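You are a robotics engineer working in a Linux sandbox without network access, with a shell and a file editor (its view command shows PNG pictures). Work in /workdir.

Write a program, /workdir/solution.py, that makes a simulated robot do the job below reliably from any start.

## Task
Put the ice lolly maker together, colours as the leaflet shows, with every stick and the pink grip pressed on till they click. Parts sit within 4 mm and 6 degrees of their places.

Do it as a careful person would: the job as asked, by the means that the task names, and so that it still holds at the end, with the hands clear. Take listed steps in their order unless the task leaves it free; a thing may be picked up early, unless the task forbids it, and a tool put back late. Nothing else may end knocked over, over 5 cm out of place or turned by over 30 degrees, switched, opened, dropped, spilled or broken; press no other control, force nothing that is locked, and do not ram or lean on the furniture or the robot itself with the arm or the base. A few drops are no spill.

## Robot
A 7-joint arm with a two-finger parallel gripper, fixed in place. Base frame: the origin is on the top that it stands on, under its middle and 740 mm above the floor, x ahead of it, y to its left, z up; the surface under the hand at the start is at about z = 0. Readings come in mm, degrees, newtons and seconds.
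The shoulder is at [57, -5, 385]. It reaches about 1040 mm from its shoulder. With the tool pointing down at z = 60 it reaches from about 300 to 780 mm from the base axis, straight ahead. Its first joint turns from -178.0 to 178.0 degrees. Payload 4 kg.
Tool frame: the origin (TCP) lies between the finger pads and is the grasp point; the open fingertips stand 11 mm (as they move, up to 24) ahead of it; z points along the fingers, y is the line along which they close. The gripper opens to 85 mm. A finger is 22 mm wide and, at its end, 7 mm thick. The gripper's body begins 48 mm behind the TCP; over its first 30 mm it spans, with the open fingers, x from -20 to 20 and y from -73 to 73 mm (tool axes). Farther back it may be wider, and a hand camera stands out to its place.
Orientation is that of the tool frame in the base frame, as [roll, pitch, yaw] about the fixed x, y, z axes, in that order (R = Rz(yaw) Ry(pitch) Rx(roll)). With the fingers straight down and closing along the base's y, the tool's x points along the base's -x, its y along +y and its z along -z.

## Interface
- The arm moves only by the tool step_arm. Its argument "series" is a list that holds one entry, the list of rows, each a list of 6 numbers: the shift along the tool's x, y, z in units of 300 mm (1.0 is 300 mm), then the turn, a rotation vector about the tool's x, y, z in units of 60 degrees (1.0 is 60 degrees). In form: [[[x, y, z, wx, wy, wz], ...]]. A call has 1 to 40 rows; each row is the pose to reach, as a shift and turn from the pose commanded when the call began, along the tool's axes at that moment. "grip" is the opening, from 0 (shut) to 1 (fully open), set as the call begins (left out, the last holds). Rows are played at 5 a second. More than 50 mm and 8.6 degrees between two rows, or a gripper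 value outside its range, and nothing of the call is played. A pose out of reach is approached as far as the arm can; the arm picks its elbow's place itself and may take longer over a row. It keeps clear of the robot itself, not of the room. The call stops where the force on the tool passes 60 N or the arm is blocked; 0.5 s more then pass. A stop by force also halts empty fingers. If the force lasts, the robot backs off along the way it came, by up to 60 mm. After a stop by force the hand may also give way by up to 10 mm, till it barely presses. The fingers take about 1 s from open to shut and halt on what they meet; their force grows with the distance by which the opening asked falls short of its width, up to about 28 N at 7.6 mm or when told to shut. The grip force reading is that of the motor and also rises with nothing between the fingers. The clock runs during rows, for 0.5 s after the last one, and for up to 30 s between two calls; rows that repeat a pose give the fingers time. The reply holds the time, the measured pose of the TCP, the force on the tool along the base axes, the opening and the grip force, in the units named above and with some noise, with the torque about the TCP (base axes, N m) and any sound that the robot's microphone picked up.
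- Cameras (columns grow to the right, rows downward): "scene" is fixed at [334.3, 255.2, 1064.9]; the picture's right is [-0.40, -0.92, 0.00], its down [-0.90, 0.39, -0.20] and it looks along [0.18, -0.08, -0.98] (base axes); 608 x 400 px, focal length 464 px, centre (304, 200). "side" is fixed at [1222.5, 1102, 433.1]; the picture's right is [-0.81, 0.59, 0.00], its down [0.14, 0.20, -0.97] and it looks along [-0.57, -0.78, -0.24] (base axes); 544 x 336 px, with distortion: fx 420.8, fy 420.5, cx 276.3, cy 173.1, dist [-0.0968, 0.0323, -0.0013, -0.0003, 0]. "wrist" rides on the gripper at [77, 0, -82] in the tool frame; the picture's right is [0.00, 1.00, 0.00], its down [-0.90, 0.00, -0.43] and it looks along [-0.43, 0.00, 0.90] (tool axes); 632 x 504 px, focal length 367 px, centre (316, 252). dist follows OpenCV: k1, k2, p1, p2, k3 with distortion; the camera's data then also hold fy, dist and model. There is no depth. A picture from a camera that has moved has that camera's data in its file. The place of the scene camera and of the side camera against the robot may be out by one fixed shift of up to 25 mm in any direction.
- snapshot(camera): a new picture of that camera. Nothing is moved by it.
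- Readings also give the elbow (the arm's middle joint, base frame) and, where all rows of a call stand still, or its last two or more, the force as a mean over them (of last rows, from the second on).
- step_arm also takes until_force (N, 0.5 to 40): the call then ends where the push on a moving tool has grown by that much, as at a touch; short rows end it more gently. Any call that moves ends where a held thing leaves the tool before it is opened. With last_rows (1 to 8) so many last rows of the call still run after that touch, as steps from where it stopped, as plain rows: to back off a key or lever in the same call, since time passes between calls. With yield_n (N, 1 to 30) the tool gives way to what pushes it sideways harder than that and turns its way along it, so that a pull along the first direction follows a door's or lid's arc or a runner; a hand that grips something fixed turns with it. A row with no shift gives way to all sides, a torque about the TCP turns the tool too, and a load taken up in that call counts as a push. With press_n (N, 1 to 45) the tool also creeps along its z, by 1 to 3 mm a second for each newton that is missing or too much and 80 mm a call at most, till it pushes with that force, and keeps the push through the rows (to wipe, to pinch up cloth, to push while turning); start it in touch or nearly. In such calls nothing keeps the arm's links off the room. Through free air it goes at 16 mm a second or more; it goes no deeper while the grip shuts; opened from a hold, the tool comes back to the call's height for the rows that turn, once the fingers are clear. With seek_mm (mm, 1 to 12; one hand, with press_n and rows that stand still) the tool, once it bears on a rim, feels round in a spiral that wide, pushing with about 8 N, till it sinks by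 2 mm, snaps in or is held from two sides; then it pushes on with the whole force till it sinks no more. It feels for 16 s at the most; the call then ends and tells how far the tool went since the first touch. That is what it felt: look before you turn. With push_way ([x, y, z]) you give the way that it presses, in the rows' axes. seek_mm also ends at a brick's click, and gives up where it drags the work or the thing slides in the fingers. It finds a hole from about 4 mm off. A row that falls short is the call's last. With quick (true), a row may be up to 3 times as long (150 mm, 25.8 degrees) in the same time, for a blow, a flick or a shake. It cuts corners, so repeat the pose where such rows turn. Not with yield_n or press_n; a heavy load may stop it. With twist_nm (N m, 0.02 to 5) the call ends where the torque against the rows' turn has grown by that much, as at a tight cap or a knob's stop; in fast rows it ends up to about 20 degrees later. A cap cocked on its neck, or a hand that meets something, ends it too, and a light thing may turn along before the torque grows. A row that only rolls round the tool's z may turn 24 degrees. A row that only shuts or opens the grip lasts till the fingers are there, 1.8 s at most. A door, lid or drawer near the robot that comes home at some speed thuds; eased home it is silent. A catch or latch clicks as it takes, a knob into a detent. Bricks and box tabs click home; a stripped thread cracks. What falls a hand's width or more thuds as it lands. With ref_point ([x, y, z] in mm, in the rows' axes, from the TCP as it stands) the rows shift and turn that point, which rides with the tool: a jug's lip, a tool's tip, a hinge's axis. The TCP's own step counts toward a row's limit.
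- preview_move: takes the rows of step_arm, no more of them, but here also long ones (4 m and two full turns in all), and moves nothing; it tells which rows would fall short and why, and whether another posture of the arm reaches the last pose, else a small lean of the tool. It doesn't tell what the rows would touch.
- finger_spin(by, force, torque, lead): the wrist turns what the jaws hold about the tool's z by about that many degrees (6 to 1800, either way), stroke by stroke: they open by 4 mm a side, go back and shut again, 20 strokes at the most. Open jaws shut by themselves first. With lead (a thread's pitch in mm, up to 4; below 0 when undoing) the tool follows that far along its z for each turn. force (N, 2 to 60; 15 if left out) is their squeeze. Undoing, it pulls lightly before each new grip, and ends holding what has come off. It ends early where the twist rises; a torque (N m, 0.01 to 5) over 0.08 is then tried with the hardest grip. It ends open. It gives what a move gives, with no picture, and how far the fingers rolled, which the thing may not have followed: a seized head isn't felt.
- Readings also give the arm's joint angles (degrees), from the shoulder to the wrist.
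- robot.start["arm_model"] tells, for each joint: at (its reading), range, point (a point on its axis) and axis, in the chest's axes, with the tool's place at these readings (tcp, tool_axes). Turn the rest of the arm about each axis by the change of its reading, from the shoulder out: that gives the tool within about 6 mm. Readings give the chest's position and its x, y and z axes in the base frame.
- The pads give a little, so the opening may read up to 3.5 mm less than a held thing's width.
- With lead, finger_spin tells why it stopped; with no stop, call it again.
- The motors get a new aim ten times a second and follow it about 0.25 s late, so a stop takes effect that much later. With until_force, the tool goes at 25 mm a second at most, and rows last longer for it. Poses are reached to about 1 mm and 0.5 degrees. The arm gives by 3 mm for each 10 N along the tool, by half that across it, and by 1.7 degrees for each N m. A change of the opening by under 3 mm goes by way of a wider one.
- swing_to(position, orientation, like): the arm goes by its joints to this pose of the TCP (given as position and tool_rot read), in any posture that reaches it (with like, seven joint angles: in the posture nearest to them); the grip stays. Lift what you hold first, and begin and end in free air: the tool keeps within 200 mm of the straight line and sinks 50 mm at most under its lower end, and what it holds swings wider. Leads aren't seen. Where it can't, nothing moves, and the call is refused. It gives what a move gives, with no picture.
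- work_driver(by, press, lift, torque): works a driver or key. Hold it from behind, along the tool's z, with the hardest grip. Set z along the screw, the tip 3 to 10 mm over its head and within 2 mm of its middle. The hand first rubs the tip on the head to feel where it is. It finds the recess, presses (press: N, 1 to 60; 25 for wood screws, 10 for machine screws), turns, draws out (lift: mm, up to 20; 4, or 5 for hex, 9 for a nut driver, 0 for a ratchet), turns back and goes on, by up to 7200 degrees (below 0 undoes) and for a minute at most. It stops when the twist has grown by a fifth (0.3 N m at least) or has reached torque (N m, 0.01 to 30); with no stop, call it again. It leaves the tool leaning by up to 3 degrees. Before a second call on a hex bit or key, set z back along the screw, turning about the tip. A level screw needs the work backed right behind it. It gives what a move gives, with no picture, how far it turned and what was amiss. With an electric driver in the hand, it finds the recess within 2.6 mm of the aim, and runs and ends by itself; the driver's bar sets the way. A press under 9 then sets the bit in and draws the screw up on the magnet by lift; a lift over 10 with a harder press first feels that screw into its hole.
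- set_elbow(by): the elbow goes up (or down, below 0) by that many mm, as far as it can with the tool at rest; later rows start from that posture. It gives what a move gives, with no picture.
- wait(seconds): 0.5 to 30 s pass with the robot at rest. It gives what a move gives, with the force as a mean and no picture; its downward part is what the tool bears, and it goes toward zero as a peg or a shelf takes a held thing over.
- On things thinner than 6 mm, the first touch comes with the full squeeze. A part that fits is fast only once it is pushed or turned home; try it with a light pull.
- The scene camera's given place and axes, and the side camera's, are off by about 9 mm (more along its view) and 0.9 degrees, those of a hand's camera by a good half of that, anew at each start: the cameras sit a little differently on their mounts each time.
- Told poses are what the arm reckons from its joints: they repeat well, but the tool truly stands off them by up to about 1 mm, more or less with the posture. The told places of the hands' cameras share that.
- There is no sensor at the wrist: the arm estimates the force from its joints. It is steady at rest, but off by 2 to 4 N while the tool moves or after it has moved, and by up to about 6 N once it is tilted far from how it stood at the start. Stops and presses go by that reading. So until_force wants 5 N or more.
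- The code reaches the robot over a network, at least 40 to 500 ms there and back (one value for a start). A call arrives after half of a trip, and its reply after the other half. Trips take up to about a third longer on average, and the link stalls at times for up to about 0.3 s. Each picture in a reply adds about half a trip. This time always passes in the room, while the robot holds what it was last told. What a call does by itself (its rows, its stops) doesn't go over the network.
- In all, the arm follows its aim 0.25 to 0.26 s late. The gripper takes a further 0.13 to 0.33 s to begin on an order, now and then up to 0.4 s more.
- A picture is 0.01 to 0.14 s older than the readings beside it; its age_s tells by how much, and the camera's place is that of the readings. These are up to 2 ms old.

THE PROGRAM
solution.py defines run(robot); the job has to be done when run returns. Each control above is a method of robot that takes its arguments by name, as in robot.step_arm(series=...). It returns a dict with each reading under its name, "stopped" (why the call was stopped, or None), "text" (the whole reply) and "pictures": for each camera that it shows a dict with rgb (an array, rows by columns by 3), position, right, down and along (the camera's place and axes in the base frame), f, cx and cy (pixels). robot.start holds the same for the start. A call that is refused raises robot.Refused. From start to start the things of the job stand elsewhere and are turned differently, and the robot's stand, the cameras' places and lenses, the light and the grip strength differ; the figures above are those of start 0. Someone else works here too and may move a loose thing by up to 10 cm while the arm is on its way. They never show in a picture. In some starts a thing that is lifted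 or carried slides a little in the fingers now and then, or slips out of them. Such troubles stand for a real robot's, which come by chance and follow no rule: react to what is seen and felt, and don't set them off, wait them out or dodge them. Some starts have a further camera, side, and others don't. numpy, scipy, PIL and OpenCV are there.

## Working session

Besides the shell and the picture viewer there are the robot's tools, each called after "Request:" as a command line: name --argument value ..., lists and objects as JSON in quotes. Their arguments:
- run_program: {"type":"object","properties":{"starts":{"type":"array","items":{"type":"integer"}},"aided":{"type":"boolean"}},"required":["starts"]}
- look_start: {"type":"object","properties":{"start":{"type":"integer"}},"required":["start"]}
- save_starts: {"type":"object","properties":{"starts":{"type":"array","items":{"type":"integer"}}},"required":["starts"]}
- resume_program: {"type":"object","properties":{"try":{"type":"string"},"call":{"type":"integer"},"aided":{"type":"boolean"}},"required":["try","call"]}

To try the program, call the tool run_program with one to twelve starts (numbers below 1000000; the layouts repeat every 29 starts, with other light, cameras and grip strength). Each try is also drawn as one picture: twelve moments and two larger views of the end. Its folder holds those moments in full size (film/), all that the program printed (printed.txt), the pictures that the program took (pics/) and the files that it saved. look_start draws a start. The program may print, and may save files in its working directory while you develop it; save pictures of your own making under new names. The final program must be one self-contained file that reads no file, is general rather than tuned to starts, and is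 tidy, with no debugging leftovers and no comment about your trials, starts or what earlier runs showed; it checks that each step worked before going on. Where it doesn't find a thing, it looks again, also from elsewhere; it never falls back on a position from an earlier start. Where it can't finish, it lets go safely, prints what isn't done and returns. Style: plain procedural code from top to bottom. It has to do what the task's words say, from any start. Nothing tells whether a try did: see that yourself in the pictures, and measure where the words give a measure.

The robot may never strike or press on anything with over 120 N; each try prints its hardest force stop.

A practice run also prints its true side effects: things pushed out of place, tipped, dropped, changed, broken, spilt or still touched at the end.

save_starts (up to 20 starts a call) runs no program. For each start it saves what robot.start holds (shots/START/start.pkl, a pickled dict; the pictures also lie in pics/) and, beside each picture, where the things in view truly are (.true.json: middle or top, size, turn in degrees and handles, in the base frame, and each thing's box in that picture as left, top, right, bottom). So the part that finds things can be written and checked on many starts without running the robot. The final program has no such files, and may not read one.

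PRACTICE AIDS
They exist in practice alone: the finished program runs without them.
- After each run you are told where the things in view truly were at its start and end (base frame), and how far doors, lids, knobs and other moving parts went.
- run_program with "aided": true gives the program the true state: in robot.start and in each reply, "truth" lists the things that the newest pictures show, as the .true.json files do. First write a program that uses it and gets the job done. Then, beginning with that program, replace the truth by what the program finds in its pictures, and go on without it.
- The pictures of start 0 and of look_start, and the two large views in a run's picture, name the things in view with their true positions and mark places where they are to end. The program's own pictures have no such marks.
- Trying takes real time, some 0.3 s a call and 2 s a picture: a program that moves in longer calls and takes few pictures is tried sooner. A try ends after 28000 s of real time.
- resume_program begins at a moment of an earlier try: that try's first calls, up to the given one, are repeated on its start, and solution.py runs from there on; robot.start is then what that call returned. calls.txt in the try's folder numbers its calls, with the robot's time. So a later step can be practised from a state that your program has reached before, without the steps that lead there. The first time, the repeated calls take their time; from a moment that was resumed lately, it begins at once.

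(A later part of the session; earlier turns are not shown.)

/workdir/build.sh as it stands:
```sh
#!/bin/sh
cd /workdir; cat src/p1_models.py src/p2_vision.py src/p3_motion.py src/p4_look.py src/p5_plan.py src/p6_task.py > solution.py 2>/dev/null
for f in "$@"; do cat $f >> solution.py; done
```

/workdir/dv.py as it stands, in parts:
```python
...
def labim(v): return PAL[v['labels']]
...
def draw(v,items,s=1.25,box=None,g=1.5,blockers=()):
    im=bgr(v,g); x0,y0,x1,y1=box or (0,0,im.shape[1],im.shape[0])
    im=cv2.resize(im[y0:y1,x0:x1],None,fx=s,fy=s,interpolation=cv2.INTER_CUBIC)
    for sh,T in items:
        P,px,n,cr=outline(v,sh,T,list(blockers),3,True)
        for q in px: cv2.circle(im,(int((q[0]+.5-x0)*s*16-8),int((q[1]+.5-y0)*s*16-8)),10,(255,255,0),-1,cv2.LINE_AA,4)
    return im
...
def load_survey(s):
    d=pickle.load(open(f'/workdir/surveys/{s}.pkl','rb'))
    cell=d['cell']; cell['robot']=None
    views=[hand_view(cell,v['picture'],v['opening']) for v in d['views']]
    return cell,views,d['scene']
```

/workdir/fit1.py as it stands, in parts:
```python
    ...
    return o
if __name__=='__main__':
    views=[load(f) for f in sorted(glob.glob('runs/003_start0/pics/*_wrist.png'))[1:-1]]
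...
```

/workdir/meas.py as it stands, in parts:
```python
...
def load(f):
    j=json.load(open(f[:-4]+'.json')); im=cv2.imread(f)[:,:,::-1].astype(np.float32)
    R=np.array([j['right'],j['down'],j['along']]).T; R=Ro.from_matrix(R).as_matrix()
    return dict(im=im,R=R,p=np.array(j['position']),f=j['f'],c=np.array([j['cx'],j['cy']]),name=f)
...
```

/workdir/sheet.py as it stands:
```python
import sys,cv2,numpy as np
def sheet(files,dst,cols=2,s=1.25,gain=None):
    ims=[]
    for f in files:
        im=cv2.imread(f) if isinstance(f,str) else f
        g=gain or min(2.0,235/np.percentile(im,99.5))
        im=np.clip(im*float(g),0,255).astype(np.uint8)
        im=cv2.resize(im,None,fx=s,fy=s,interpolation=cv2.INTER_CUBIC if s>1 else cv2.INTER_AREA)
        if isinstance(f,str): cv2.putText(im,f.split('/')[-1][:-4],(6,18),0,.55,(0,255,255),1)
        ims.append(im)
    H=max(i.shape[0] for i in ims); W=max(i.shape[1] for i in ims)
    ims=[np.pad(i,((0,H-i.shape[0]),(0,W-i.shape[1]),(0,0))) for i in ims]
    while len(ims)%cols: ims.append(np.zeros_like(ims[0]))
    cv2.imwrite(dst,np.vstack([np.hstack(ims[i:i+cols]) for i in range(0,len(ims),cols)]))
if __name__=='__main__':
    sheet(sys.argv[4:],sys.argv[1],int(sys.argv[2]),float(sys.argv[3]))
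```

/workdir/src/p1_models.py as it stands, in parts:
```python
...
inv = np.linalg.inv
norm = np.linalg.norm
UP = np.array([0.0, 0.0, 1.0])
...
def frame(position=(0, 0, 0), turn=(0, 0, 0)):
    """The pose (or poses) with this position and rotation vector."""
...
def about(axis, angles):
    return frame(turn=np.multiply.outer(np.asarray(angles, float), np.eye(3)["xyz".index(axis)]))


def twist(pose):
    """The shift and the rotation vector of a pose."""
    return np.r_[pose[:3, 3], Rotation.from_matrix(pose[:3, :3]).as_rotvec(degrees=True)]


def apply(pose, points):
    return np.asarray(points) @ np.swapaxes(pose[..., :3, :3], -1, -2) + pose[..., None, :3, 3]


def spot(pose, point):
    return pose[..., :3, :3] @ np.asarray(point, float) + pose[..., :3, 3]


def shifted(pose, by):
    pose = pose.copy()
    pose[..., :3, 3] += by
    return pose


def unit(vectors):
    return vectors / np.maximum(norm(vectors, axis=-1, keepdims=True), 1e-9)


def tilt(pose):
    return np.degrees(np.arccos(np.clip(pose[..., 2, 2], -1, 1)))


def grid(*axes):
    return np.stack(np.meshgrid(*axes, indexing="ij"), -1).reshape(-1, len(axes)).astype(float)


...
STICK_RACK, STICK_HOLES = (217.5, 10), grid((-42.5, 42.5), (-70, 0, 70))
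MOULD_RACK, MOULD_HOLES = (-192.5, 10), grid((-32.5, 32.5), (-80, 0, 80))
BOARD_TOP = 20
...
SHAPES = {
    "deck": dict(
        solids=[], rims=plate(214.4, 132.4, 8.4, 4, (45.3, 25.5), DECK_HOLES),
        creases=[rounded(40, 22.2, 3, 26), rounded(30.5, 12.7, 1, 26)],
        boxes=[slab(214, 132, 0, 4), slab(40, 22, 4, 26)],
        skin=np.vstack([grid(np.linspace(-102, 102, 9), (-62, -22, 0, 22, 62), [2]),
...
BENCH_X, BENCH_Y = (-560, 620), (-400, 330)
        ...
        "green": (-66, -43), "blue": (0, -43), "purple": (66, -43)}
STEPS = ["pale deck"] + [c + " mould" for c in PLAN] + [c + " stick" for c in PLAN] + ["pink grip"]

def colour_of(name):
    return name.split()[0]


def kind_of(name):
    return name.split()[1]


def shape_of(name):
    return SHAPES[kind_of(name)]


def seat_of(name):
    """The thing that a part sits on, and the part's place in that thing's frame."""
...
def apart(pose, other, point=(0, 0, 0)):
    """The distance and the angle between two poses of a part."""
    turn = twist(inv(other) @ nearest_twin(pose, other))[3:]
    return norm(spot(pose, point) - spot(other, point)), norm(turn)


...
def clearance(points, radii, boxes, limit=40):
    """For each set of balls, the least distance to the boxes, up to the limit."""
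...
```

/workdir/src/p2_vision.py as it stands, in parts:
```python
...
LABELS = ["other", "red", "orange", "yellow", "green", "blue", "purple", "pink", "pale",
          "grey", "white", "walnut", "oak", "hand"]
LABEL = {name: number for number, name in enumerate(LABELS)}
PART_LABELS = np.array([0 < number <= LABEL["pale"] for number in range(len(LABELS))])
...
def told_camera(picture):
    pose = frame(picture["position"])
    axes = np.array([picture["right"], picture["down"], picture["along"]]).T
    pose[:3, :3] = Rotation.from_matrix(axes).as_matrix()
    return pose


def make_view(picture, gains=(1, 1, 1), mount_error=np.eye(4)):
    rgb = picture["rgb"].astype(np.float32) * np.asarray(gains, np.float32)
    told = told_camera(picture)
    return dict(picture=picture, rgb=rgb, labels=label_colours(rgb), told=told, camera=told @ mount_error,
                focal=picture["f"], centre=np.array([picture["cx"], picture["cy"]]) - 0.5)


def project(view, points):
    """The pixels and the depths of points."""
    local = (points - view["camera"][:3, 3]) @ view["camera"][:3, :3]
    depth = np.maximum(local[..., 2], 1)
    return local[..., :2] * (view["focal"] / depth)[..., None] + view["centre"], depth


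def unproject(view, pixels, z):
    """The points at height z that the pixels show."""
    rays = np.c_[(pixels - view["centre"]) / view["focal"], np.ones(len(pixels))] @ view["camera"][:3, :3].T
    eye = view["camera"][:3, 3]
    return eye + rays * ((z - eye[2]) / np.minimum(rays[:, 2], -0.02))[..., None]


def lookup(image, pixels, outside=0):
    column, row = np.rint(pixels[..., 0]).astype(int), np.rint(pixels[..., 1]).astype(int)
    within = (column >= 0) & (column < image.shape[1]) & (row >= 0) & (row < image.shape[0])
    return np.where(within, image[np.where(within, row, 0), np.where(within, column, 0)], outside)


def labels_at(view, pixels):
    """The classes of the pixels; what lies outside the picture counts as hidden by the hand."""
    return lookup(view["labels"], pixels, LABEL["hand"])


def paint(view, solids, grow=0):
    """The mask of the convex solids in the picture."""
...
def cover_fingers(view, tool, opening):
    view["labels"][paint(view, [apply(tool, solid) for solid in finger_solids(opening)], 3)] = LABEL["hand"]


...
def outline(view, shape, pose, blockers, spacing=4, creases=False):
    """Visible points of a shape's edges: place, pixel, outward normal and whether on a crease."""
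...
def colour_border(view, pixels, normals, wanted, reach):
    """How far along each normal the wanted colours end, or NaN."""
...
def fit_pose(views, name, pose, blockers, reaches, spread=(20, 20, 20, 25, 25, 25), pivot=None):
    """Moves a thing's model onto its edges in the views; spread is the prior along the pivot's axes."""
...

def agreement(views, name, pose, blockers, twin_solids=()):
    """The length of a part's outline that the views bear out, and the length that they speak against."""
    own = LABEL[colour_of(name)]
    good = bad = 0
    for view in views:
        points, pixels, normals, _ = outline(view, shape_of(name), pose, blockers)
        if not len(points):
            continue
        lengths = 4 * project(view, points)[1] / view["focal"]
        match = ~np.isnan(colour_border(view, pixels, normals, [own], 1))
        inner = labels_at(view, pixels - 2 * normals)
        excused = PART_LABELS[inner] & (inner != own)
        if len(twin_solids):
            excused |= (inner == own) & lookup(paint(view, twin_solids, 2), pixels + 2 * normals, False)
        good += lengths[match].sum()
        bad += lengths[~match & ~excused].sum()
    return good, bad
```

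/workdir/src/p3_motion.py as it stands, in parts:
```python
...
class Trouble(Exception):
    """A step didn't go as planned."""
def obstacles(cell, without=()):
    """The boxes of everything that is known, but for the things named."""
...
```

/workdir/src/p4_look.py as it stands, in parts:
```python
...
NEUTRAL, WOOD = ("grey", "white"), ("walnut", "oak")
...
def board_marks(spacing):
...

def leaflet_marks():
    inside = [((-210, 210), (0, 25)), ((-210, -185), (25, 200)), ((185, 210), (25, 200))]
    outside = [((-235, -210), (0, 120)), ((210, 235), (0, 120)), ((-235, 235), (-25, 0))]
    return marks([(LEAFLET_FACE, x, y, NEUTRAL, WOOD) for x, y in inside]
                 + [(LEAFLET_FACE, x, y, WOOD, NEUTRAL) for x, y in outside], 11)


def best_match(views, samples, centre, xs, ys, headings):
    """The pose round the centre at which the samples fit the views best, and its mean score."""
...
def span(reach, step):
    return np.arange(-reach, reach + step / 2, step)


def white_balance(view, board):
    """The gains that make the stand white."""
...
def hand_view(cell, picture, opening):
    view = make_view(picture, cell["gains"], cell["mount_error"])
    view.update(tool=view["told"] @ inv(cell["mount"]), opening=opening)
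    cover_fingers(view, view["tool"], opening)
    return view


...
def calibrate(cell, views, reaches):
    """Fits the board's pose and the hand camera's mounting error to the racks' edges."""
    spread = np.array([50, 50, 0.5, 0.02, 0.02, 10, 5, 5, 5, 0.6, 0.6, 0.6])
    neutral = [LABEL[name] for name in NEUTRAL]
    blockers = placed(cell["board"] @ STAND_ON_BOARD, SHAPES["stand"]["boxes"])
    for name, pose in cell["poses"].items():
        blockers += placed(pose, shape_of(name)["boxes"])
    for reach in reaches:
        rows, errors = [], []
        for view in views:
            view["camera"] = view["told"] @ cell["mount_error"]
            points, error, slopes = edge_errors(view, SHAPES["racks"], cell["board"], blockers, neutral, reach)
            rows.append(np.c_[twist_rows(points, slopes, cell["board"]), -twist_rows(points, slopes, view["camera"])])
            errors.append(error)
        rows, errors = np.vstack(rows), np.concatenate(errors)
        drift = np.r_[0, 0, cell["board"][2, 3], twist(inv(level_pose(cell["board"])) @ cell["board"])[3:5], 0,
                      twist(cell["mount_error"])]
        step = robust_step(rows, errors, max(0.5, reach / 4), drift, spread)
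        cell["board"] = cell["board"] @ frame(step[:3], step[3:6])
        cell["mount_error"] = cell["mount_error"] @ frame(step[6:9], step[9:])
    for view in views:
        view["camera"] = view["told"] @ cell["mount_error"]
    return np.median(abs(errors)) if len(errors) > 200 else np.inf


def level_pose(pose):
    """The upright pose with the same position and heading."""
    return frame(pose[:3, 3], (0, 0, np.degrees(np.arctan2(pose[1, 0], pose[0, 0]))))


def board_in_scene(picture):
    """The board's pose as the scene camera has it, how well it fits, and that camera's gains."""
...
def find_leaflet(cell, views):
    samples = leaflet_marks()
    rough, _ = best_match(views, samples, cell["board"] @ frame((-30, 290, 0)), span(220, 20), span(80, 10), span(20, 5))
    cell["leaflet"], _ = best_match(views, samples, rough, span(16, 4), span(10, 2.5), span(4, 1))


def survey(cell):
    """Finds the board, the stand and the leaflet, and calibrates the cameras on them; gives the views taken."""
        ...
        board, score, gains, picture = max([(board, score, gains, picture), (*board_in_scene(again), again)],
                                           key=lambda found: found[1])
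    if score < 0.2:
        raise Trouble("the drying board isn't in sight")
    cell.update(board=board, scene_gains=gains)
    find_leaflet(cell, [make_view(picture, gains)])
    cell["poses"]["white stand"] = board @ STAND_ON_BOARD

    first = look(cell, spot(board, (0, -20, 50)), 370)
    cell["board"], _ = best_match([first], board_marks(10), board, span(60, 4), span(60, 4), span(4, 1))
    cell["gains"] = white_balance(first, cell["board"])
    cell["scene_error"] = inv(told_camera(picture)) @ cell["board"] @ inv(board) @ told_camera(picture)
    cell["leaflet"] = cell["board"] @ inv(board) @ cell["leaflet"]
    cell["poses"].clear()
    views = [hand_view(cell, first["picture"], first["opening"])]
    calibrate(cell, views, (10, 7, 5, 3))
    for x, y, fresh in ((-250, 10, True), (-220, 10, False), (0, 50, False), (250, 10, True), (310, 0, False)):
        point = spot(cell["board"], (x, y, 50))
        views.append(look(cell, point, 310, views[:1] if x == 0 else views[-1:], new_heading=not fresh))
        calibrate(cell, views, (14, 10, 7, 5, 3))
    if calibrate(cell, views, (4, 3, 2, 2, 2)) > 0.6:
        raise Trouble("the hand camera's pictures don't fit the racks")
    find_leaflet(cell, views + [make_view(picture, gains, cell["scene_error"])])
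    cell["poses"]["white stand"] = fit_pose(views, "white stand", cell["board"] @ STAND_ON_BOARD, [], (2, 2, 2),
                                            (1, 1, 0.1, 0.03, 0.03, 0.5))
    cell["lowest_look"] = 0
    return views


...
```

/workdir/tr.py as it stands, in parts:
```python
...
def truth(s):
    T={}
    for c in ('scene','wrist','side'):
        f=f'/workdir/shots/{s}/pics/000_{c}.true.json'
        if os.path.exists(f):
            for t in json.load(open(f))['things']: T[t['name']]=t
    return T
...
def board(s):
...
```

View /workdir/v/a.png

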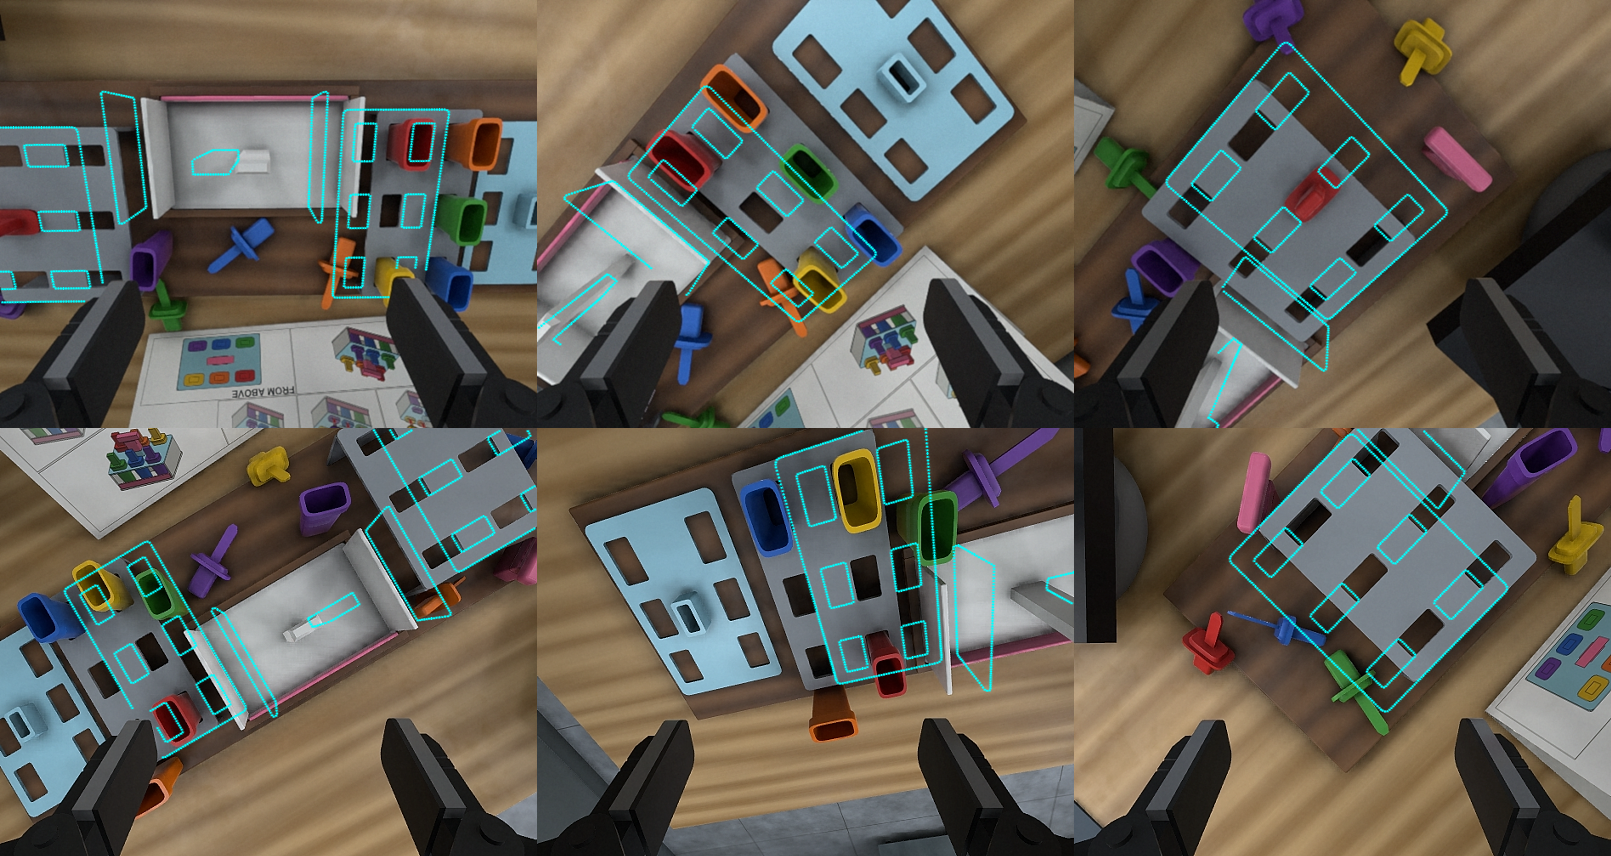

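```bash
cd /workdir && cat > t_cal.py <<'EOF'
from dv import *
import tr,time
def rack_marks():
    points,scores=[],[]
    row=np.array([name in NEUTRAL for name in LABELS])*1.0
    for ring in SHAPES['racks']['rims']:
        following=np.roll(ring,-1,0)
        for a,b in zip(ring,following):
            n=int(norm(b-a)/8)
            if n<1: continue
            line=a+(b-a)*((np.arange(n)+.5)/n)[:,None]
            left=np.cross(UP,unit(b-a))
            for off in (3,8,-3,-8):
                points.append(line+off*left); scores.append(np.tile(np.sign(off)*row,(n,1)))
    return np.vstack(points),np.vstack(scores)
RM=rack_marks(); print(len(RM[0]))
for s in range(29):
    cell,views,scene=load_survey(s)
    c,y=tr.board(s); T=frame((c[0],c[1],0),(0,0,y))
    for v in views: v['camera']=v['told']
    out=[]
    for vs,m in ((views[:1],board_marks(10)),(views[:1],RM),(views[:2],RM)):
        b,sc=best_match(vs,m,T@frame((20,-15,0),(0,0,1)),span(60,4),span(60,4),span(3,1.5))
        e=twist(inv(T)@b); out.append(f'{e[0]:6.1f} {e[1]:6.1f} {e[5]:5.1f} {sc:.2f}')
    print(s,' | '.join(out))
EOF
python t_cal.py
```

```text
1224
0    3.7    0.7  -0.5 0.44 |   -0.2   -3.4  -0.5 0.29 |   -0.2   -3.4  -0.5 0.47
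1    7.7    4.8   1.0 0.37 |   -0.3    4.6  -0.5 0.27 |   -0.3    4.6  -0.5 0.42
2    7.8   -3.2   2.5 0.37 |   -0.3    0.6  -0.5 0.23 |    3.7    0.7  -0.5 0.36
3   -4.3    0.6  -2.0 0.37 |   -4.3    0.6  -0.5 0.26 |   -4.3    0.6  -0.5 0.43
4   -4.1   -7.4   1.0 0.38 |   -4.3    0.6  -0.5 0.15 |   -0.3    0.6  -0.5 0.23
5    7.7    4.8  -0.5 0.39 |    3.7    4.7  -0.5 0.22 |   -0.3    4.6  -0.5 0.38
6   -0.2   -3.4  -0.5 0.43 |   -0.2   -3.4   1.0 0.20 |   -0.1   -7.4  -0.5 0.35
7  -12.1   -7.6   2.5 0.39 |   -8.2   -3.5  -0.5 0.28 |   -4.2   -3.4  -0.5 0.43
8   19.9   -7.0   1.0 0.35 |   -0.3    0.6  -0.5 0.24 |   -4.3    0.6  -0.5 0.34
9    3.7    0.7   1.0 0.46 |   -4.2   -3.4   1.0 0.24 |   -8.3    0.5  -0.5 0.37
10   15.7    0.9   1.0 0.43 |   -0.3    0.6  -0.5 0.31 |   -0.3    0.6  -0.5 0.46
11    3.7    0.7   1.0 0.44 |   -8.3    4.5  -0.5 0.25 |   -4.3    4.6  -0.5 0.35
12   -8.2   -3.5   1.0 0.43 |   -4.2   -3.4  -0.5 0.29 |   -4.2   -3.4  -0.5 0.45
13   15.7    0.9  -0.5 0.33 |    3.7    4.7  -0.5 0.22 |    3.7    4.7  -0.5 0.36
14    7.9   -7.2  -0.5 0.44 |    3.8   -3.3   1.0 0.25 |    3.8   -3.3   1.0 0.37
15   23.8   -2.9  -0.5 0.39 |   -4.2   -3.4  -0.5 0.18 |   -4.2   -3.4  -0.5 0.33
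16   -8.3    0.5   1.0 0.36 |   -0.3    0.6  -0.5 0.18 |   -0.3    0.6  -0.5 0.34
17   -4.1  -11.4   4.0 0.34 |   -8.2   -3.5   1.0 0.22 |    3.8   -3.3   1.0 0.21
18   -8.2   -3.5  -0.5 0.39 |   -4.2   -3.4  -0.5 0.18 |   -4.2   -3.4  -0.5 0.32
19   -0.2   -3.4   1.0 0.41 |   -8.3    0.5  -0.5 0.28 |   -8.2   -3.5   1.0 0.42
20   -0.2   -3.4   1.0 0.43 |   -0.1   -7.4   1.0 0.29 |   -0.2   -3.4   1.0 0.46
21   -4.2   -3.4   1.0 0.42 |   -4.2   -3.4  -0.5 0.33 |   -4.2   -3.4  -0.5 0.46
22    7.8   -3.2   1.0 0.32 |    3.8   -3.3  -0.5 0.27 |    3.8   -3.3  -0.5 0.42
23   11.8   -3.1   1.0 0.36 |   -0.2   -3.4  -0.5 0.24 |   -0.3    0.6  -0.5 0.39
24    3.7    0.7  -0.5 0.41 |   -0.3    0.6  -0.5 0.25 |   -0.3    0.6  -0.5 0.44
25    7.7    0.8  -0.5 0.40 |   -0.3    0.6  -0.5 0.27 |   -0.3    0.6  -0.5 0.47
26   -0.3    4.6  -0.5 0.39 |   -4.3    0.6  -0.5 0.28 |   -4.3    0.6  -0.5 0.46
27    3.8   -3.3   1.0 0.39 |   -4.2   -3.4  -0.5 0.28 |   -4.2   -3.4  -0.5 0.45
28   -0.3    0.6  -0.5 0.32 |   -4.3    0.6  -0.5 0.21 |   -4.3    0.6  -0.5 0.33
```

```bash
cd /workdir && cat > t_cal2.py <<'EOF'
from dv import *
import tr,time
for s in (14,20):
    cell,views,scene=load_survey(s)
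    c,y=tr.board(s); T=frame((c[0],c[1],0),(0,0,y))
    board,score,gains=board_in_scene(scene)
    print(twist(inv(T)@board),score)
    first=make_view(views[0]['picture']); cover_fingers(first,views[0]['tool'],85)
    b,sc=best_match([first],board_marks(10),board,span(60,4),span(60,4),span(4,1)); print(twist(inv(T)@b),sc)
    cv2.imwrite(f'v/a{s}.png',np.hstack([labim(first),labim(views[0])]))
EOF
python t_cal2.py; python sheet.py v/a.png 1 0.8 v/a14.png v/a20.png
```

```text
[ -9.34 -22.34   0.     0.     0.    -1.  ] 0.6599439775910364
[26.93 -6.97  0.    0.    0.   -1.  ] 0.4414976599063963
[-11.69   8.62   0.     0.     0.    -0.  ] 0.6879551820728291
[20.31 -3.38  0.    0.    0.    1.  ] 0.4173166926677067
```

View /workdir/v/a.png

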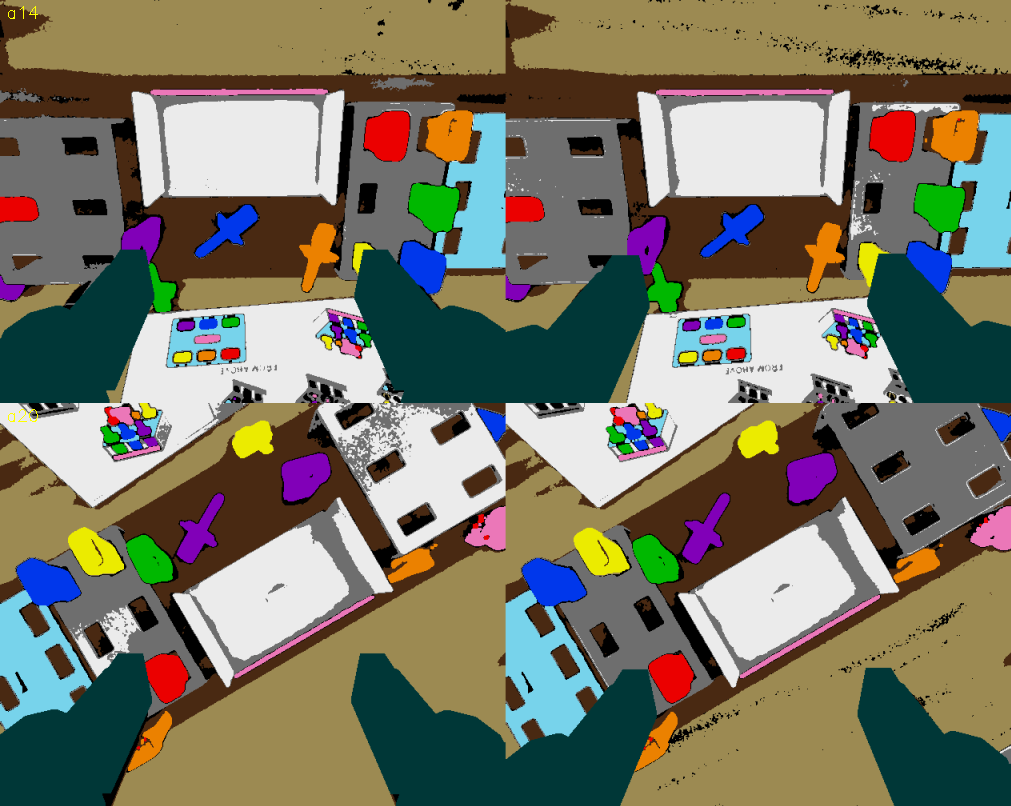

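```bash
cd /workdir && python - <<'EOF'
import re
p='src/p4_look.py'; s=open(p).read()
s=s.replace('''def leaflet_marks():''','''def rack_marks():
    """Points just inside and just outside the racks' rims."""
    points, scores = [], []
    row = np.array([name in NEUTRAL for name in LABELS], float)
    for ring in SHAPES["racks"]["rims"]:
        for first, last in zip(ring, np.roll(ring, -1, 0)):
            line = np.linspace(first, last, 2 * int(norm(last - first) / 8) + 1)[1::2]
            for inward in (3, 8, -3, -8):
                points.append(line + inward * np.cross(UP, unit(last - first)))
                scores.append(np.tile(np.sign(inward) * row, (len(line), 1)))
    return np.vstack(points), np.vstack(scores)


def leaflet_marks():''')
s=s.replace('''    """Fits the board's pose and the hand camera's mounting error to the racks' edges."""''','''    """Fits the board's pose and the hand camera's mounting error to the racks; gives the share of edges that fit."""''')
s=s.replace('''    return np.median(abs(errors)) if len(errors) > 200 else np.inf
''','''    errors = np.concatenate([colour_border(view, *outline(view, SHAPES["racks"], cell["board"], blockers)[1:3],
                                           neutral, 1) for view in views])
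    return np.isfinite(errors).sum() / max(len(errors), 100)


def place_board(cell, views):
    """Refines the board's pose, and matches it afresh where that doesn't fit."""
    if calibrate(cell, views, (10, 7, 5, 3)) < 0.55 or len(views) == 1:
        cell["mount_error"] = np.eye(4)
        for view in views:
            view["camera"] = view["told"]
        board = shifted(level_pose(cell["board"]), -cell["board"][2, 3] * UP)
        cell["board"], _ = best_match(views, rack_marks(), board, span(68, 4), span(68, 4), span(3, 1.5))
        calibrate(cell, views, (14, 10, 7, 5, 3))
''')
a=s.index('    first = look(cell, spot(board, (0, -20, 50)), 370)')
b=s.index('    find_leaflet(cell, views + [')
s=s[:a]+'''    first = look(cell, spot(board, (0, -20, 50)), 370)
    cell["board"], _ = best_match([first], board_marks(10), board, span(60, 4), span(60, 4), span(4, 1))
    cell["gains"] = white_balance(first, cell["board"])
    cell["poses"].clear()
    views = [hand_view(cell, first["picture"], first["opening"])]
    place_board(cell, views)
    cell["leaflet"] = cell["board"] @ inv(board) @ cell["leaflet"]
    for x, y, fresh in ((-250, 10, True), (-220, 10, False), (0, 50, False), (250, 10, True), (310, 0, False)):
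        point = spot(cell["board"], (x, y, 50))
        views.append(look(cell, point, 310, views[:1] if x == 0 else views[-1:], new_heading=not fresh))
        place_board(cell, views)
    if calibrate(cell, views, (4, 3, 2, 2, 2)) < 0.45:
        raise Trouble("the hand camera's pictures don't fit the racks")
    cell["scene_error"] = inv(told_camera(picture)) @ cell["board"] @ inv(board) @ told_camera(picture)
'''+s[b:]
open(p,'w').write(s)
EOF
./build.sh; cat > t_cal3.py <<'EOF'
from dv import *
import tr,time,os
os.makedirs('surveys2',exist_ok=True)
for s in range(29):
    d=pickle.load(open(f'surveys/{s}.pkl','rb'))
    old=d['cell']; pics=[v['picture'] for v in d['views']]
    cell=dict(old,robot=None,poses={},gains=np.ones(3),mount_error=np.eye(4),lowest_look=215); del cell['board'],cell['leaflet']
    class R: start=dict(pictures=dict(scene=d['scene']))
    cell['robot']=R
    it=iter(d['views'])
    def look(cell,*a,**k):
        v=next(it); return hand_view(cell,v['picture'],v['opening'])
    S.look=look
    shares=[]; oc=calibrate
    def cal(*a):
        r=oc(*a); shares.append(r); return r
    S.calibrate=cal
    t=time.time(); views=S.survey(cell)
    c,y=tr.board(s); T=frame((c[0],c[1],0),(0,0,y))
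    print(s,twist(inv(T)@cell['board']),twist(cell['mount_error']),np.array(shares),round(time.time()-t,1))
    cell['robot']=None; d['cell']=cell; pickle.dump(d,open(f'surveys2/{s}.pkl','wb'))
EOF
python t_cal3.py
```

```text
0 [ 0.64 -0.61  0.57 -0.02 -0.01 -0.05] [ 0.32  0.6   1.41  0.09 -0.05  0.17] [0.68 0.68 0.73 0.75 0.69 0.7  0.68 0.67] 4.2
1 [-0.28  0.38 -0.2  -0.01 -0.01  0.04] [ 0.41  5.72 -2.39  0.07 -0.17 -0.12] [0.83 0.82 0.77 0.75 0.73 0.77 0.73 0.73] 3.9
2 [ 0.76 -0.09  0.19 -0.    0.    0.05] [ 3.01 -1.65 10.43  0.17  0.09  0.11] [0.38 0.72 0.7  0.72 0.7  0.74 0.72 0.72] 4.0
3 [-0.87  0.36  0.35  0.    0.01 -0.01] [ 0.84 -3.14  4.16 -0.15  0.18  0.17] [0.81 0.82 0.88 0.83 0.81 0.84 0.83 0.83] 4.0
4 [-0.25  0.7   0.93  0.02  0.01 -0.02] [-2.27 -2.82 16.24 -0.21  0.23  0.37] [0.73 0.73 0.67 0.69 0.73 0.75 0.75 0.74] 4.2
5 [ 1.06  1.06  0.19  0.01 -0.02 -0.06] [ 6.08  0.76 -1.24 -0.7  -0.66 -0.17] [0.87 0.88 0.9  0.89 0.84 0.84 0.8  0.8 ] 3.9
6 [ 0.83  1.14  0.99  0.02 -0.03  0.06] [-0.77 -4.08 -2.05  0.16 -0.18  0.17] [0.73 0.73 0.73 0.7  0.7  0.75 0.72 0.73] 3.8
7 [-1.27 -0.13 -0.4   0.01  0.02  0.05] [-1.98  2.36  8.38  0.21 -0.33 -0.18] [0.75 0.76 0.8  0.8  0.78 0.79 0.75 0.75] 3.5
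8 [ 0.46  1.27  0.9   0.   -0.03 -0.13] [ 4.77  3.85  6.37  0.27 -0.29 -0.35] [0.89 0.89 0.74 0.56 0.52 0.72 0.76 0.75 0.75] 5.1
9 [-0.23  1.11  0.1   0.   -0.01 -0.01] [-5.08 -0.5  -8.11 -0.26 -0.33  0.54] [0.73 0.73 0.72 0.73 0.68 0.73 0.72 0.72] 3.8
10 [-0.14  0.89  0.28 -0.01 -0.01 -0.06] [ 1.05 -1.08  5.33 -0.33  0.02  0.03] [0.4  0.71 0.7  0.72 0.7  0.73 0.69 0.69] 3.8
11 [ 0.1   0.39  0.04 -0.   -0.01  0.05] [-2.88 -4.53  8.53 -0.05 -0.1  -0.07] [0.72 0.72 0.74 0.75 0.74 0.75 0.72 0.72] 3.7
12 [ 0.23  0.1   0.31 -0.01 -0.02  0.02] [-0.81  1.6   0.36 -0.48 -0.39 -0.13] [0.55 0.82 0.77 0.75 0.74 0.78 0.78 0.78] 3.6
13 [-1.26 -0.64 -1.52 -0.    0.04  0.14] [-7.49 -1.85  9.8   0.33  0.33 -0.91] [0.72 0.73 0.71 0.77 0.73 0.77 0.75 0.74] 3.7
14 [ 0.49 -0.09  0.19  0.01  0.    0.04] [-0.66 -0.11  9.35 -0.33  0.75  0.24] [0.37 0.75 0.74 0.71 0.71 0.72 0.71 0.71] 3.6
15 [-0.46 -0.4   0.32 -0.01 -0.02  0.02] [-0.9  -5.22 -7.01 -0.16  0.21 -0.05] [0.75 0.75 0.77 0.74 0.75 0.8  0.77 0.77] 3.5
16 [-0.78 -0.45 -0.53 -0.   -0.03  0.01] [ 1.1  -1.3   5.62 -0.11 -0.01  0.04] [0.83 0.82 0.81 0.78 0.77 0.83 0.83 0.83] 3.7
17 [ 0.4   0.86 -0.03  0.   -0.02  0.1 ] [-5.28 -3.85 12.46 -0.8  -0.53  0.41] [0.3  0.68 0.72 0.7  0.69 0.71 0.7  0.7 ] 3.6
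18 [-0.51 -0.61 -0.23 -0.   -0.    0.01] [ 1.01 -3.93 -0.92  0.1   0.05  0.08] [0.66 0.66 0.68 0.64 0.65 0.72 0.74 0.74] 3.8
19 [-1.3   0.18  0.76  0.01 -0.02  0.01] [ 5.25  3.69 -3.28  0.02  0.25 -0.14] [0.79 0.79 0.81 0.8  0.75 0.76 0.75 0.75] 3.8
20 [ 0.74 -0.36  0.09 -0.01 -0.03  0.01] [ 0.72 -5.57  0.06  0.01 -0.22  0.47] [0.29 0.86 0.88 0.86 0.85 0.86 0.84 0.85] 3.6
21 [-0.97  0.09  1.03  0.    0.01  0.09] [-6.6   1.04  1.35  0.03  0.22 -0.48] [0.8  0.8  0.74 0.73 0.73 0.77 0.76 0.76] 3.6
22 [ 0.04  1.63 -0.19  0.   -0.04  0.01] [ 5.2   2.31  1.28  0.78 -0.09  0.1 ] [0.8  0.8  0.8  0.8  0.81 0.83 0.8  0.8 ] 3.5
23 [ 0.34 -0.62  0.4  -0.02 -0.01 -0.04] [ 0.66  1.33  7.14 -0.04 -0.07 -0.3 ] [0.66 0.67 0.74 0.71 0.7  0.72 0.68 0.67] 3.5
24 [ 0.17  0.66  0.32  0.   -0.02 -0.  ] [ 1.64  2.34 -3.03  0.22 -0.27  0.08] [0.67 0.66 0.73 0.74 0.74 0.76 0.75 0.75] 3.7
25 [ 0.43  0.71  1.27 -0.02 -0.05 -0.03] [ 0.62  0.31  3.88  0.05 -0.13  0.18] [0.77 0.77 0.81 0.81 0.76 0.77 0.75 0.74] 3.5
26 [-0.9   0.79 -0.38  0.03  0.01  0.03] [-3.67  0.3  -4.9  -0.24 -0.26 -0.14] [0.75 0.75 0.8  0.81 0.79 0.81 0.78 0.77] 3.5
27 [ 0.99  0.09 -0.21 -0.01  0.01  0.03] [-1.45  3.87  7.24 -0.26 -0.16 -0.49] [0.8  0.8  0.8  0.79 0.77 0.81 0.8  0.8 ] 3.4
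28 [-0.25 -0.11  0.11 -0.02 -0.    0.03] [ 2.8   2.02  9.16  0.21 -0.39  0.16] [0.75 0.76 0.72 0.74 0.72 0.77 0.77 0.77] 3.4
```

```bash
cd /workdir && sed -i "s#/workdir/surveys/#/workdir/surveys2/#" dv.py && python - <<'EOF'
p='src/p2_vision.py'; s=open(p).read()
a=s.index('def agreement(')
s=s[:a]+'''def agreement(view, name, pose, blockers):
    """The length of a part's outline that the view bears out, and the length that it speaks against."""
    own = LABEL[colour_of(name)]
    points, pixels, normals, _ = outline(view, shape_of(name), pose, blockers)
    if not len(points):
        return np.zeros(2)
    lengths = 4 * project(view, points)[1] / view["focal"]
    match = ~np.isnan(colour_border(view, pixels, normals, [own], 1))
    inner = labels_at(view, pixels - 2 * normals)
    covered = PART_LABELS[inner] & (inner != own)
    return np.array([lengths[match].sum(), lengths[~match & ~covered].sum()])


def without_twin(view, name):
    """The view with the other part of the same colour blanked out."""
    solids = [apply(pose, solid) for other, pose in view["poses"].items()
              if other != name and colour_of(other) == colour_of(name) for solid in shape_of(other)["solids"]]
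    return dict(view, labels=np.where(paint(view, solids, 2), np.uint8(LABEL["hand"]), view["labels"]))
'''
s=s.replace('''focal=picture["f"], centre=np.array([picture["cx"], picture["cy"]]) - 0.5)''','''focal=picture["f"], centre=np.array([picture["cx"], picture["cy"]]) - 0.5, poses={})''')
open(p,'w').write(s)
EOF
cat > src/p4b_find.py <<'EOF'


# ---------------------------------------------------------------- recognising parts

def attitudes(name):
    """Orientations that cover the ways in which a part may stand or lie."""
    if kind_of(name) == "deck":
        return about("z", np.arange(0, 180, 5))
    found = [about("z", np.arange(0, 180, 12))]
    for lean in (25, 50, 70, 88, 103, 118, 135, 158, 180):
        headings = np.linspace(0, 360, 1 + int(24 * np.sin(np.radians(lean))), endpoint=False)
        found += [about("z", headings) @ about("x", lean) @ about("z", roll) for roll in range(0, 180, 30)]
    return np.concatenate(found)


def slots(cell, name):
    """The poses that a part has in its rack and in the lolly maker."""
    found = []
    if kind_of(name) == "stick":
        found += [cell["board"] @ frame((*hole, 80)) for hole in STICK_HOLES + STICK_RACK]
    if kind_of(name) == "mould":
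        found += [cell["board"] @ frame((*hole, BOARD_TOP), (0, 0, 90)) for hole in MOULD_HOLES + MOULD_RACK]
    base, seat = seat_of(name)
    return found + ([cell["poses"][base] @ seat] if base in cell["poses"] else [])


def evidence(views, name, points, blur):
    """How much the views speak for each point lying within the part; blur is in mm."""
    worth = np.zeros(len(LABELS), np.float32)
    worth[[LABEL[colour] for colour in WOOD]] = -1.5
    worth[[LABEL[colour] for colour in NEUTRAL + ("other",)]] = -0.5
    worth[LABEL[colour_of(name)]] = 1
    total = np.zeros(len(points), np.float32)
    for view in views:
        pixels, depth = project(view, points)
        sigma = np.clip(blur * view["focal"] / np.median(depth), 0.5, 30)
        total += np.where(depth > 20, lookup(cv2.GaussianBlur(worth[view["labels"]], (0, 0), sigma), pixels), 0)
    return total


def spaced(points, scores, distance, count):
    """The indices of the best points that keep this distance from each other."""
    picks, scores = [], np.array(scores, float)
    while len(picks) < count and np.isfinite(scores).any():
        picks.append(int(scores.argmax()))
        scores[norm(points - points[picks[-1]], axis=1) < distance] = -np.inf
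    return picks


def sightings(cell, views, name, count=4):
    """The places where the views show most of a part's colour, the likeliest first."""
    points = [np.zeros((0, 3))]
    for view in views:
        pixels = 4 * np.argwhere(view["labels"][::4, ::4] == LABEL[colour_of(name)])[:, ::-1]
        pixels = pixels[::1 + len(pixels) // 1500]
        points += [unproject(view, pixels, z) for z in range(8, 140, 8)]
    points = np.vstack(points)
    local = apply(inv(cell["board"]), points)
    on_bench = (abs(local[:, 0]) < 800) & (local[:, 1] > BENCH_Y[0]) & (local[:, 1] < BENCH_Y[1] + 90)
    points = points[on_bench]
    points = points[clearance(points[:, None], 0, obstacles(cell, STEPS), 5) > 2]
    if not len(points):
        return points
    size = np.ptp(shape_of(name)["skin"], axis=0).max()
    scores = evidence(views, name, points, size / 20) - points[:, 2] / 1000
    return points[spaced(points, np.where(scores > 0, scores, -np.inf), size / 2, count)]


def guesses(cell, views, name, place, count=5):
    """The poses near a place in which the part's surface keeps best within its colour in all views."""
    shape = shape_of(name)
    skin = shape["skin"] - shape["core"]
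    radius = norm(skin, axis=1).max()
    voxel, half = radius / 18, 36
    points = place + grid(*[np.arange(-half, half + 1)] * 3) * voxel
    volume = evidence(views, name, points, 2.5)
    likely = np.flatnonzero(volume > -0.5)
    volume[likely[clearance(points[likely, None], 0, obstacles(cell, STEPS), 1) < -voxel / 2]] = -0.5 * len(views)
    strides = np.array([(2 * half + 1) ** 2, 2 * half + 1, 1])

    def indices(offsets):
        return np.rint(offsets / voxel).astype(np.int32) @ strides

    def rate(poses):
        offsets = np.clip(apply(poses, skin) - place, -half * voxel, half * voxel)
        return volume[len(volume) // 2 + indices(offsets)].mean(-1)

    cores = grid(*[span(16, 2)] * 3) * voxel
    cores = cores[np.argsort(norm(cores, axis=1) / radius - volume[len(volume) // 2 + indices(cores)])[:300]]
    turns = attitudes(name)
    scores = volume[len(volume) // 2 + indices(cores)[:, None, None] + indices(apply(turns, skin))].mean(-1)
    poses = shifted(turns, place + cores[scores.argmax(0)])
    poses = poses[spaced(feature(poses), scores.max(0), 0.45 * radius, 4 * count)]
    random = np.random.default_rng(0)
    for size in (1, 0.7, 0.5, 0.35, 0.25):
        nudges = random.normal(size=(120, 6)) * size * np.repeat([voxel * 1.3, 3 if radius > 100 else 9], 3)
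        nudges[0] = 0
        trials = poses[:, None] @ frame(nudges[:, :3], nudges[:, 3:])
        poses = trials[np.arange(len(poses)), rate(trials).argmax(1)]
    return poses[spaced(feature(poses), rate(poses), 0.3 * radius, count)] @ frame(np.negative(shape["core"]))


def feature(poses):
    """Coordinates in which like poses lie close together, also if they are half a turn apart."""
    across = (poses[:, :3, 0, None] * poses[:, None, :3, 0]).reshape(-1, 9)
    return np.c_[poses[:, :3, 3], 50 * poses[:, :3, 2], 30 * across]


def recognise(cell, views, name):
    """The pose that the views bear out best, with each view's lengths of outline for and against it."""
    views = [without_twin(view, name) for view in views]
    blockers = obstacles(cell, STEPS)
    best = 0, None, np.zeros((len(views), 2))
    for place in sightings(cell, views, name):
        poses = [slot for slot in slots(cell, name) if norm(spot(slot, shape_of(name)["core"]) - place) < 40]
        for pose in poses + list(guesses(cell, views, name, place)):
            pose = fit_pose(views, name, pose, blockers, (9, 6, 4, 3))
            lengths = np.array([agreement(view, name, pose, blockers) for view in views])
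            merit = lengths[:, 0].sum() - 0.5 * lengths[:, 1].sum()
            if merit > best[0]:
                best = merit, pose, lengths
        if best[2][:, 0].sum() > 250 + 2.5 * best[2][:, 1].sum():
            break
    return best[1:]
EOF
sed -i 's#src/p4_look.py#src/p4_look.py src/p4b_find.py#' build.sh && ./build.sh && cat > t_rec.py <<'EOF'
from dv import *
import tr,time
CZ=dict(stick=-6.5,mould=40,grip=28,deck=13)
def tname(n): return {'pale deck':'pale blue deck plate','pink grip':'pink carrying grip'}.get(n,n.replace(' ',' lolly '))
def run(s):
    cell,views,scene=load_survey(s); T=tr.truth(s); out=[]; t=time.time()
    for v in views: v['poses']=cell['poses']
    for name in STEPS:
        pose,L=recognise(cell,views,name)
        if pose is None: out.append(f'   {name}: NOT FOUND'); continue
        cell['poses'][name]=pose
        tt=T.get(tname(name))
        c=spot(pose,(0,0,CZ[kind_of(name)]))
        e=norm(c-tt['centre']) if tt else -1; et=abs(tilt(pose)-tt.get('tilt',0)) if tt else -1
        if e>3.2 or et>4 or (L[:,0]>50).sum()<2 or L[:,0].sum()<2.5*L[:,1].sum(): out.append(f'   {name}: err {e:.1f} tilt {tilt(pose):.0f} ({et:.0f}) good {L[:,0].round().astype(int)} bad {L[:,1].round().astype(int)}')
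    pickle.dump(cell['poses'],open(f'surveys2/{s}_poses.pkl','wb'))
    return f'{s} {time.time()-t:.1f}s\n'+'\n'.join(out)
if __name__=='__main__':
    from multiprocessing import Pool
    cv2.setNumThreads(1)
    with Pool(2) as p:
        for r in p.imap(run,[int(a) for a in sys.argv[1:]] or range(29)): print(r.rstrip(),flush=True)
EOF
export OMP_NUM_THREADS=1 OPENBLAS_NUM_THREADS=1; python t_rec.py 0 1 2 3
```

```text
0 8.5s
   pink grip: err 467.2 tilt 6 (6) good [110  89  79  39  34   0] bad [142  48  67  44  26   0]
1 7.0s
   yellow mould: err 2.2 tilt 4 (4) good [  0 127 113 139   0 153] bad [ 0 13  6 29  0 20]
2 7.8s
   blue mould: err 0.7 tilt 0 (0) good [131 184  21 103   0   0] bad [52 61  0 84  0  0]
3 8.5s
   yellow mould: err 9.8 tilt 11 (11) good [ 62  32 114   0   0  18] bad [135  75  99   0   0  24]
```

```bash
cd /workdir && cat >> dv.py <<'EOF'
def show_part(views,name,pose,f='v/a.png',half=70,s=2,centre=None):
    ims=[]
    for v in views:
        c=centre if centre is not None else spot(pose,shape_of(name)['core'])
        px,d=project(v,np.array([c])); x,y=px[0].round().astype(int)
        if not(0<x<632 and 0<y<504): continue
        x0=int(np.clip(x-half,0,632-2*half)); y0=int(np.clip(y-half,0,504-2*half)); box=(x0,y0,x0+2*half,y0+2*half)
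        a=draw(v,[(shape_of(name),pose)],s,box); b=cv2.resize(labim(v)[y0:y0+2*half,x0:x0+2*half],None,fx=s,fy=s,interpolation=0)
        ims.append(np.vstack([a,b]))
    im=np.hstack(ims)
    if f: cv2.imwrite(f,im)
    return im
def vcat(ims,f='v/a.png'):
    w=max(i.shape[1] for i in ims); cv2.imwrite(f,np.vstack([np.pad(i,((0,4),(0,w-i.shape[1]),(0,0))) for i in ims]))
EOF
python - <<'EOF'
from dv import *
ims=[]
for s,name,c in ((0,'pink grip',(307,-205,48)),(3,'yellow mould',None),(2,'blue mould',None)):
    cell,views,scene=load_survey(s); P=pickle.load(open(f'surveys2/{s}_poses.pkl','rb'))
    ims.append(show_part(views,name,P[name],None,60,2,c))
vcat(ims)
EOF
```

```text
(no output)
```

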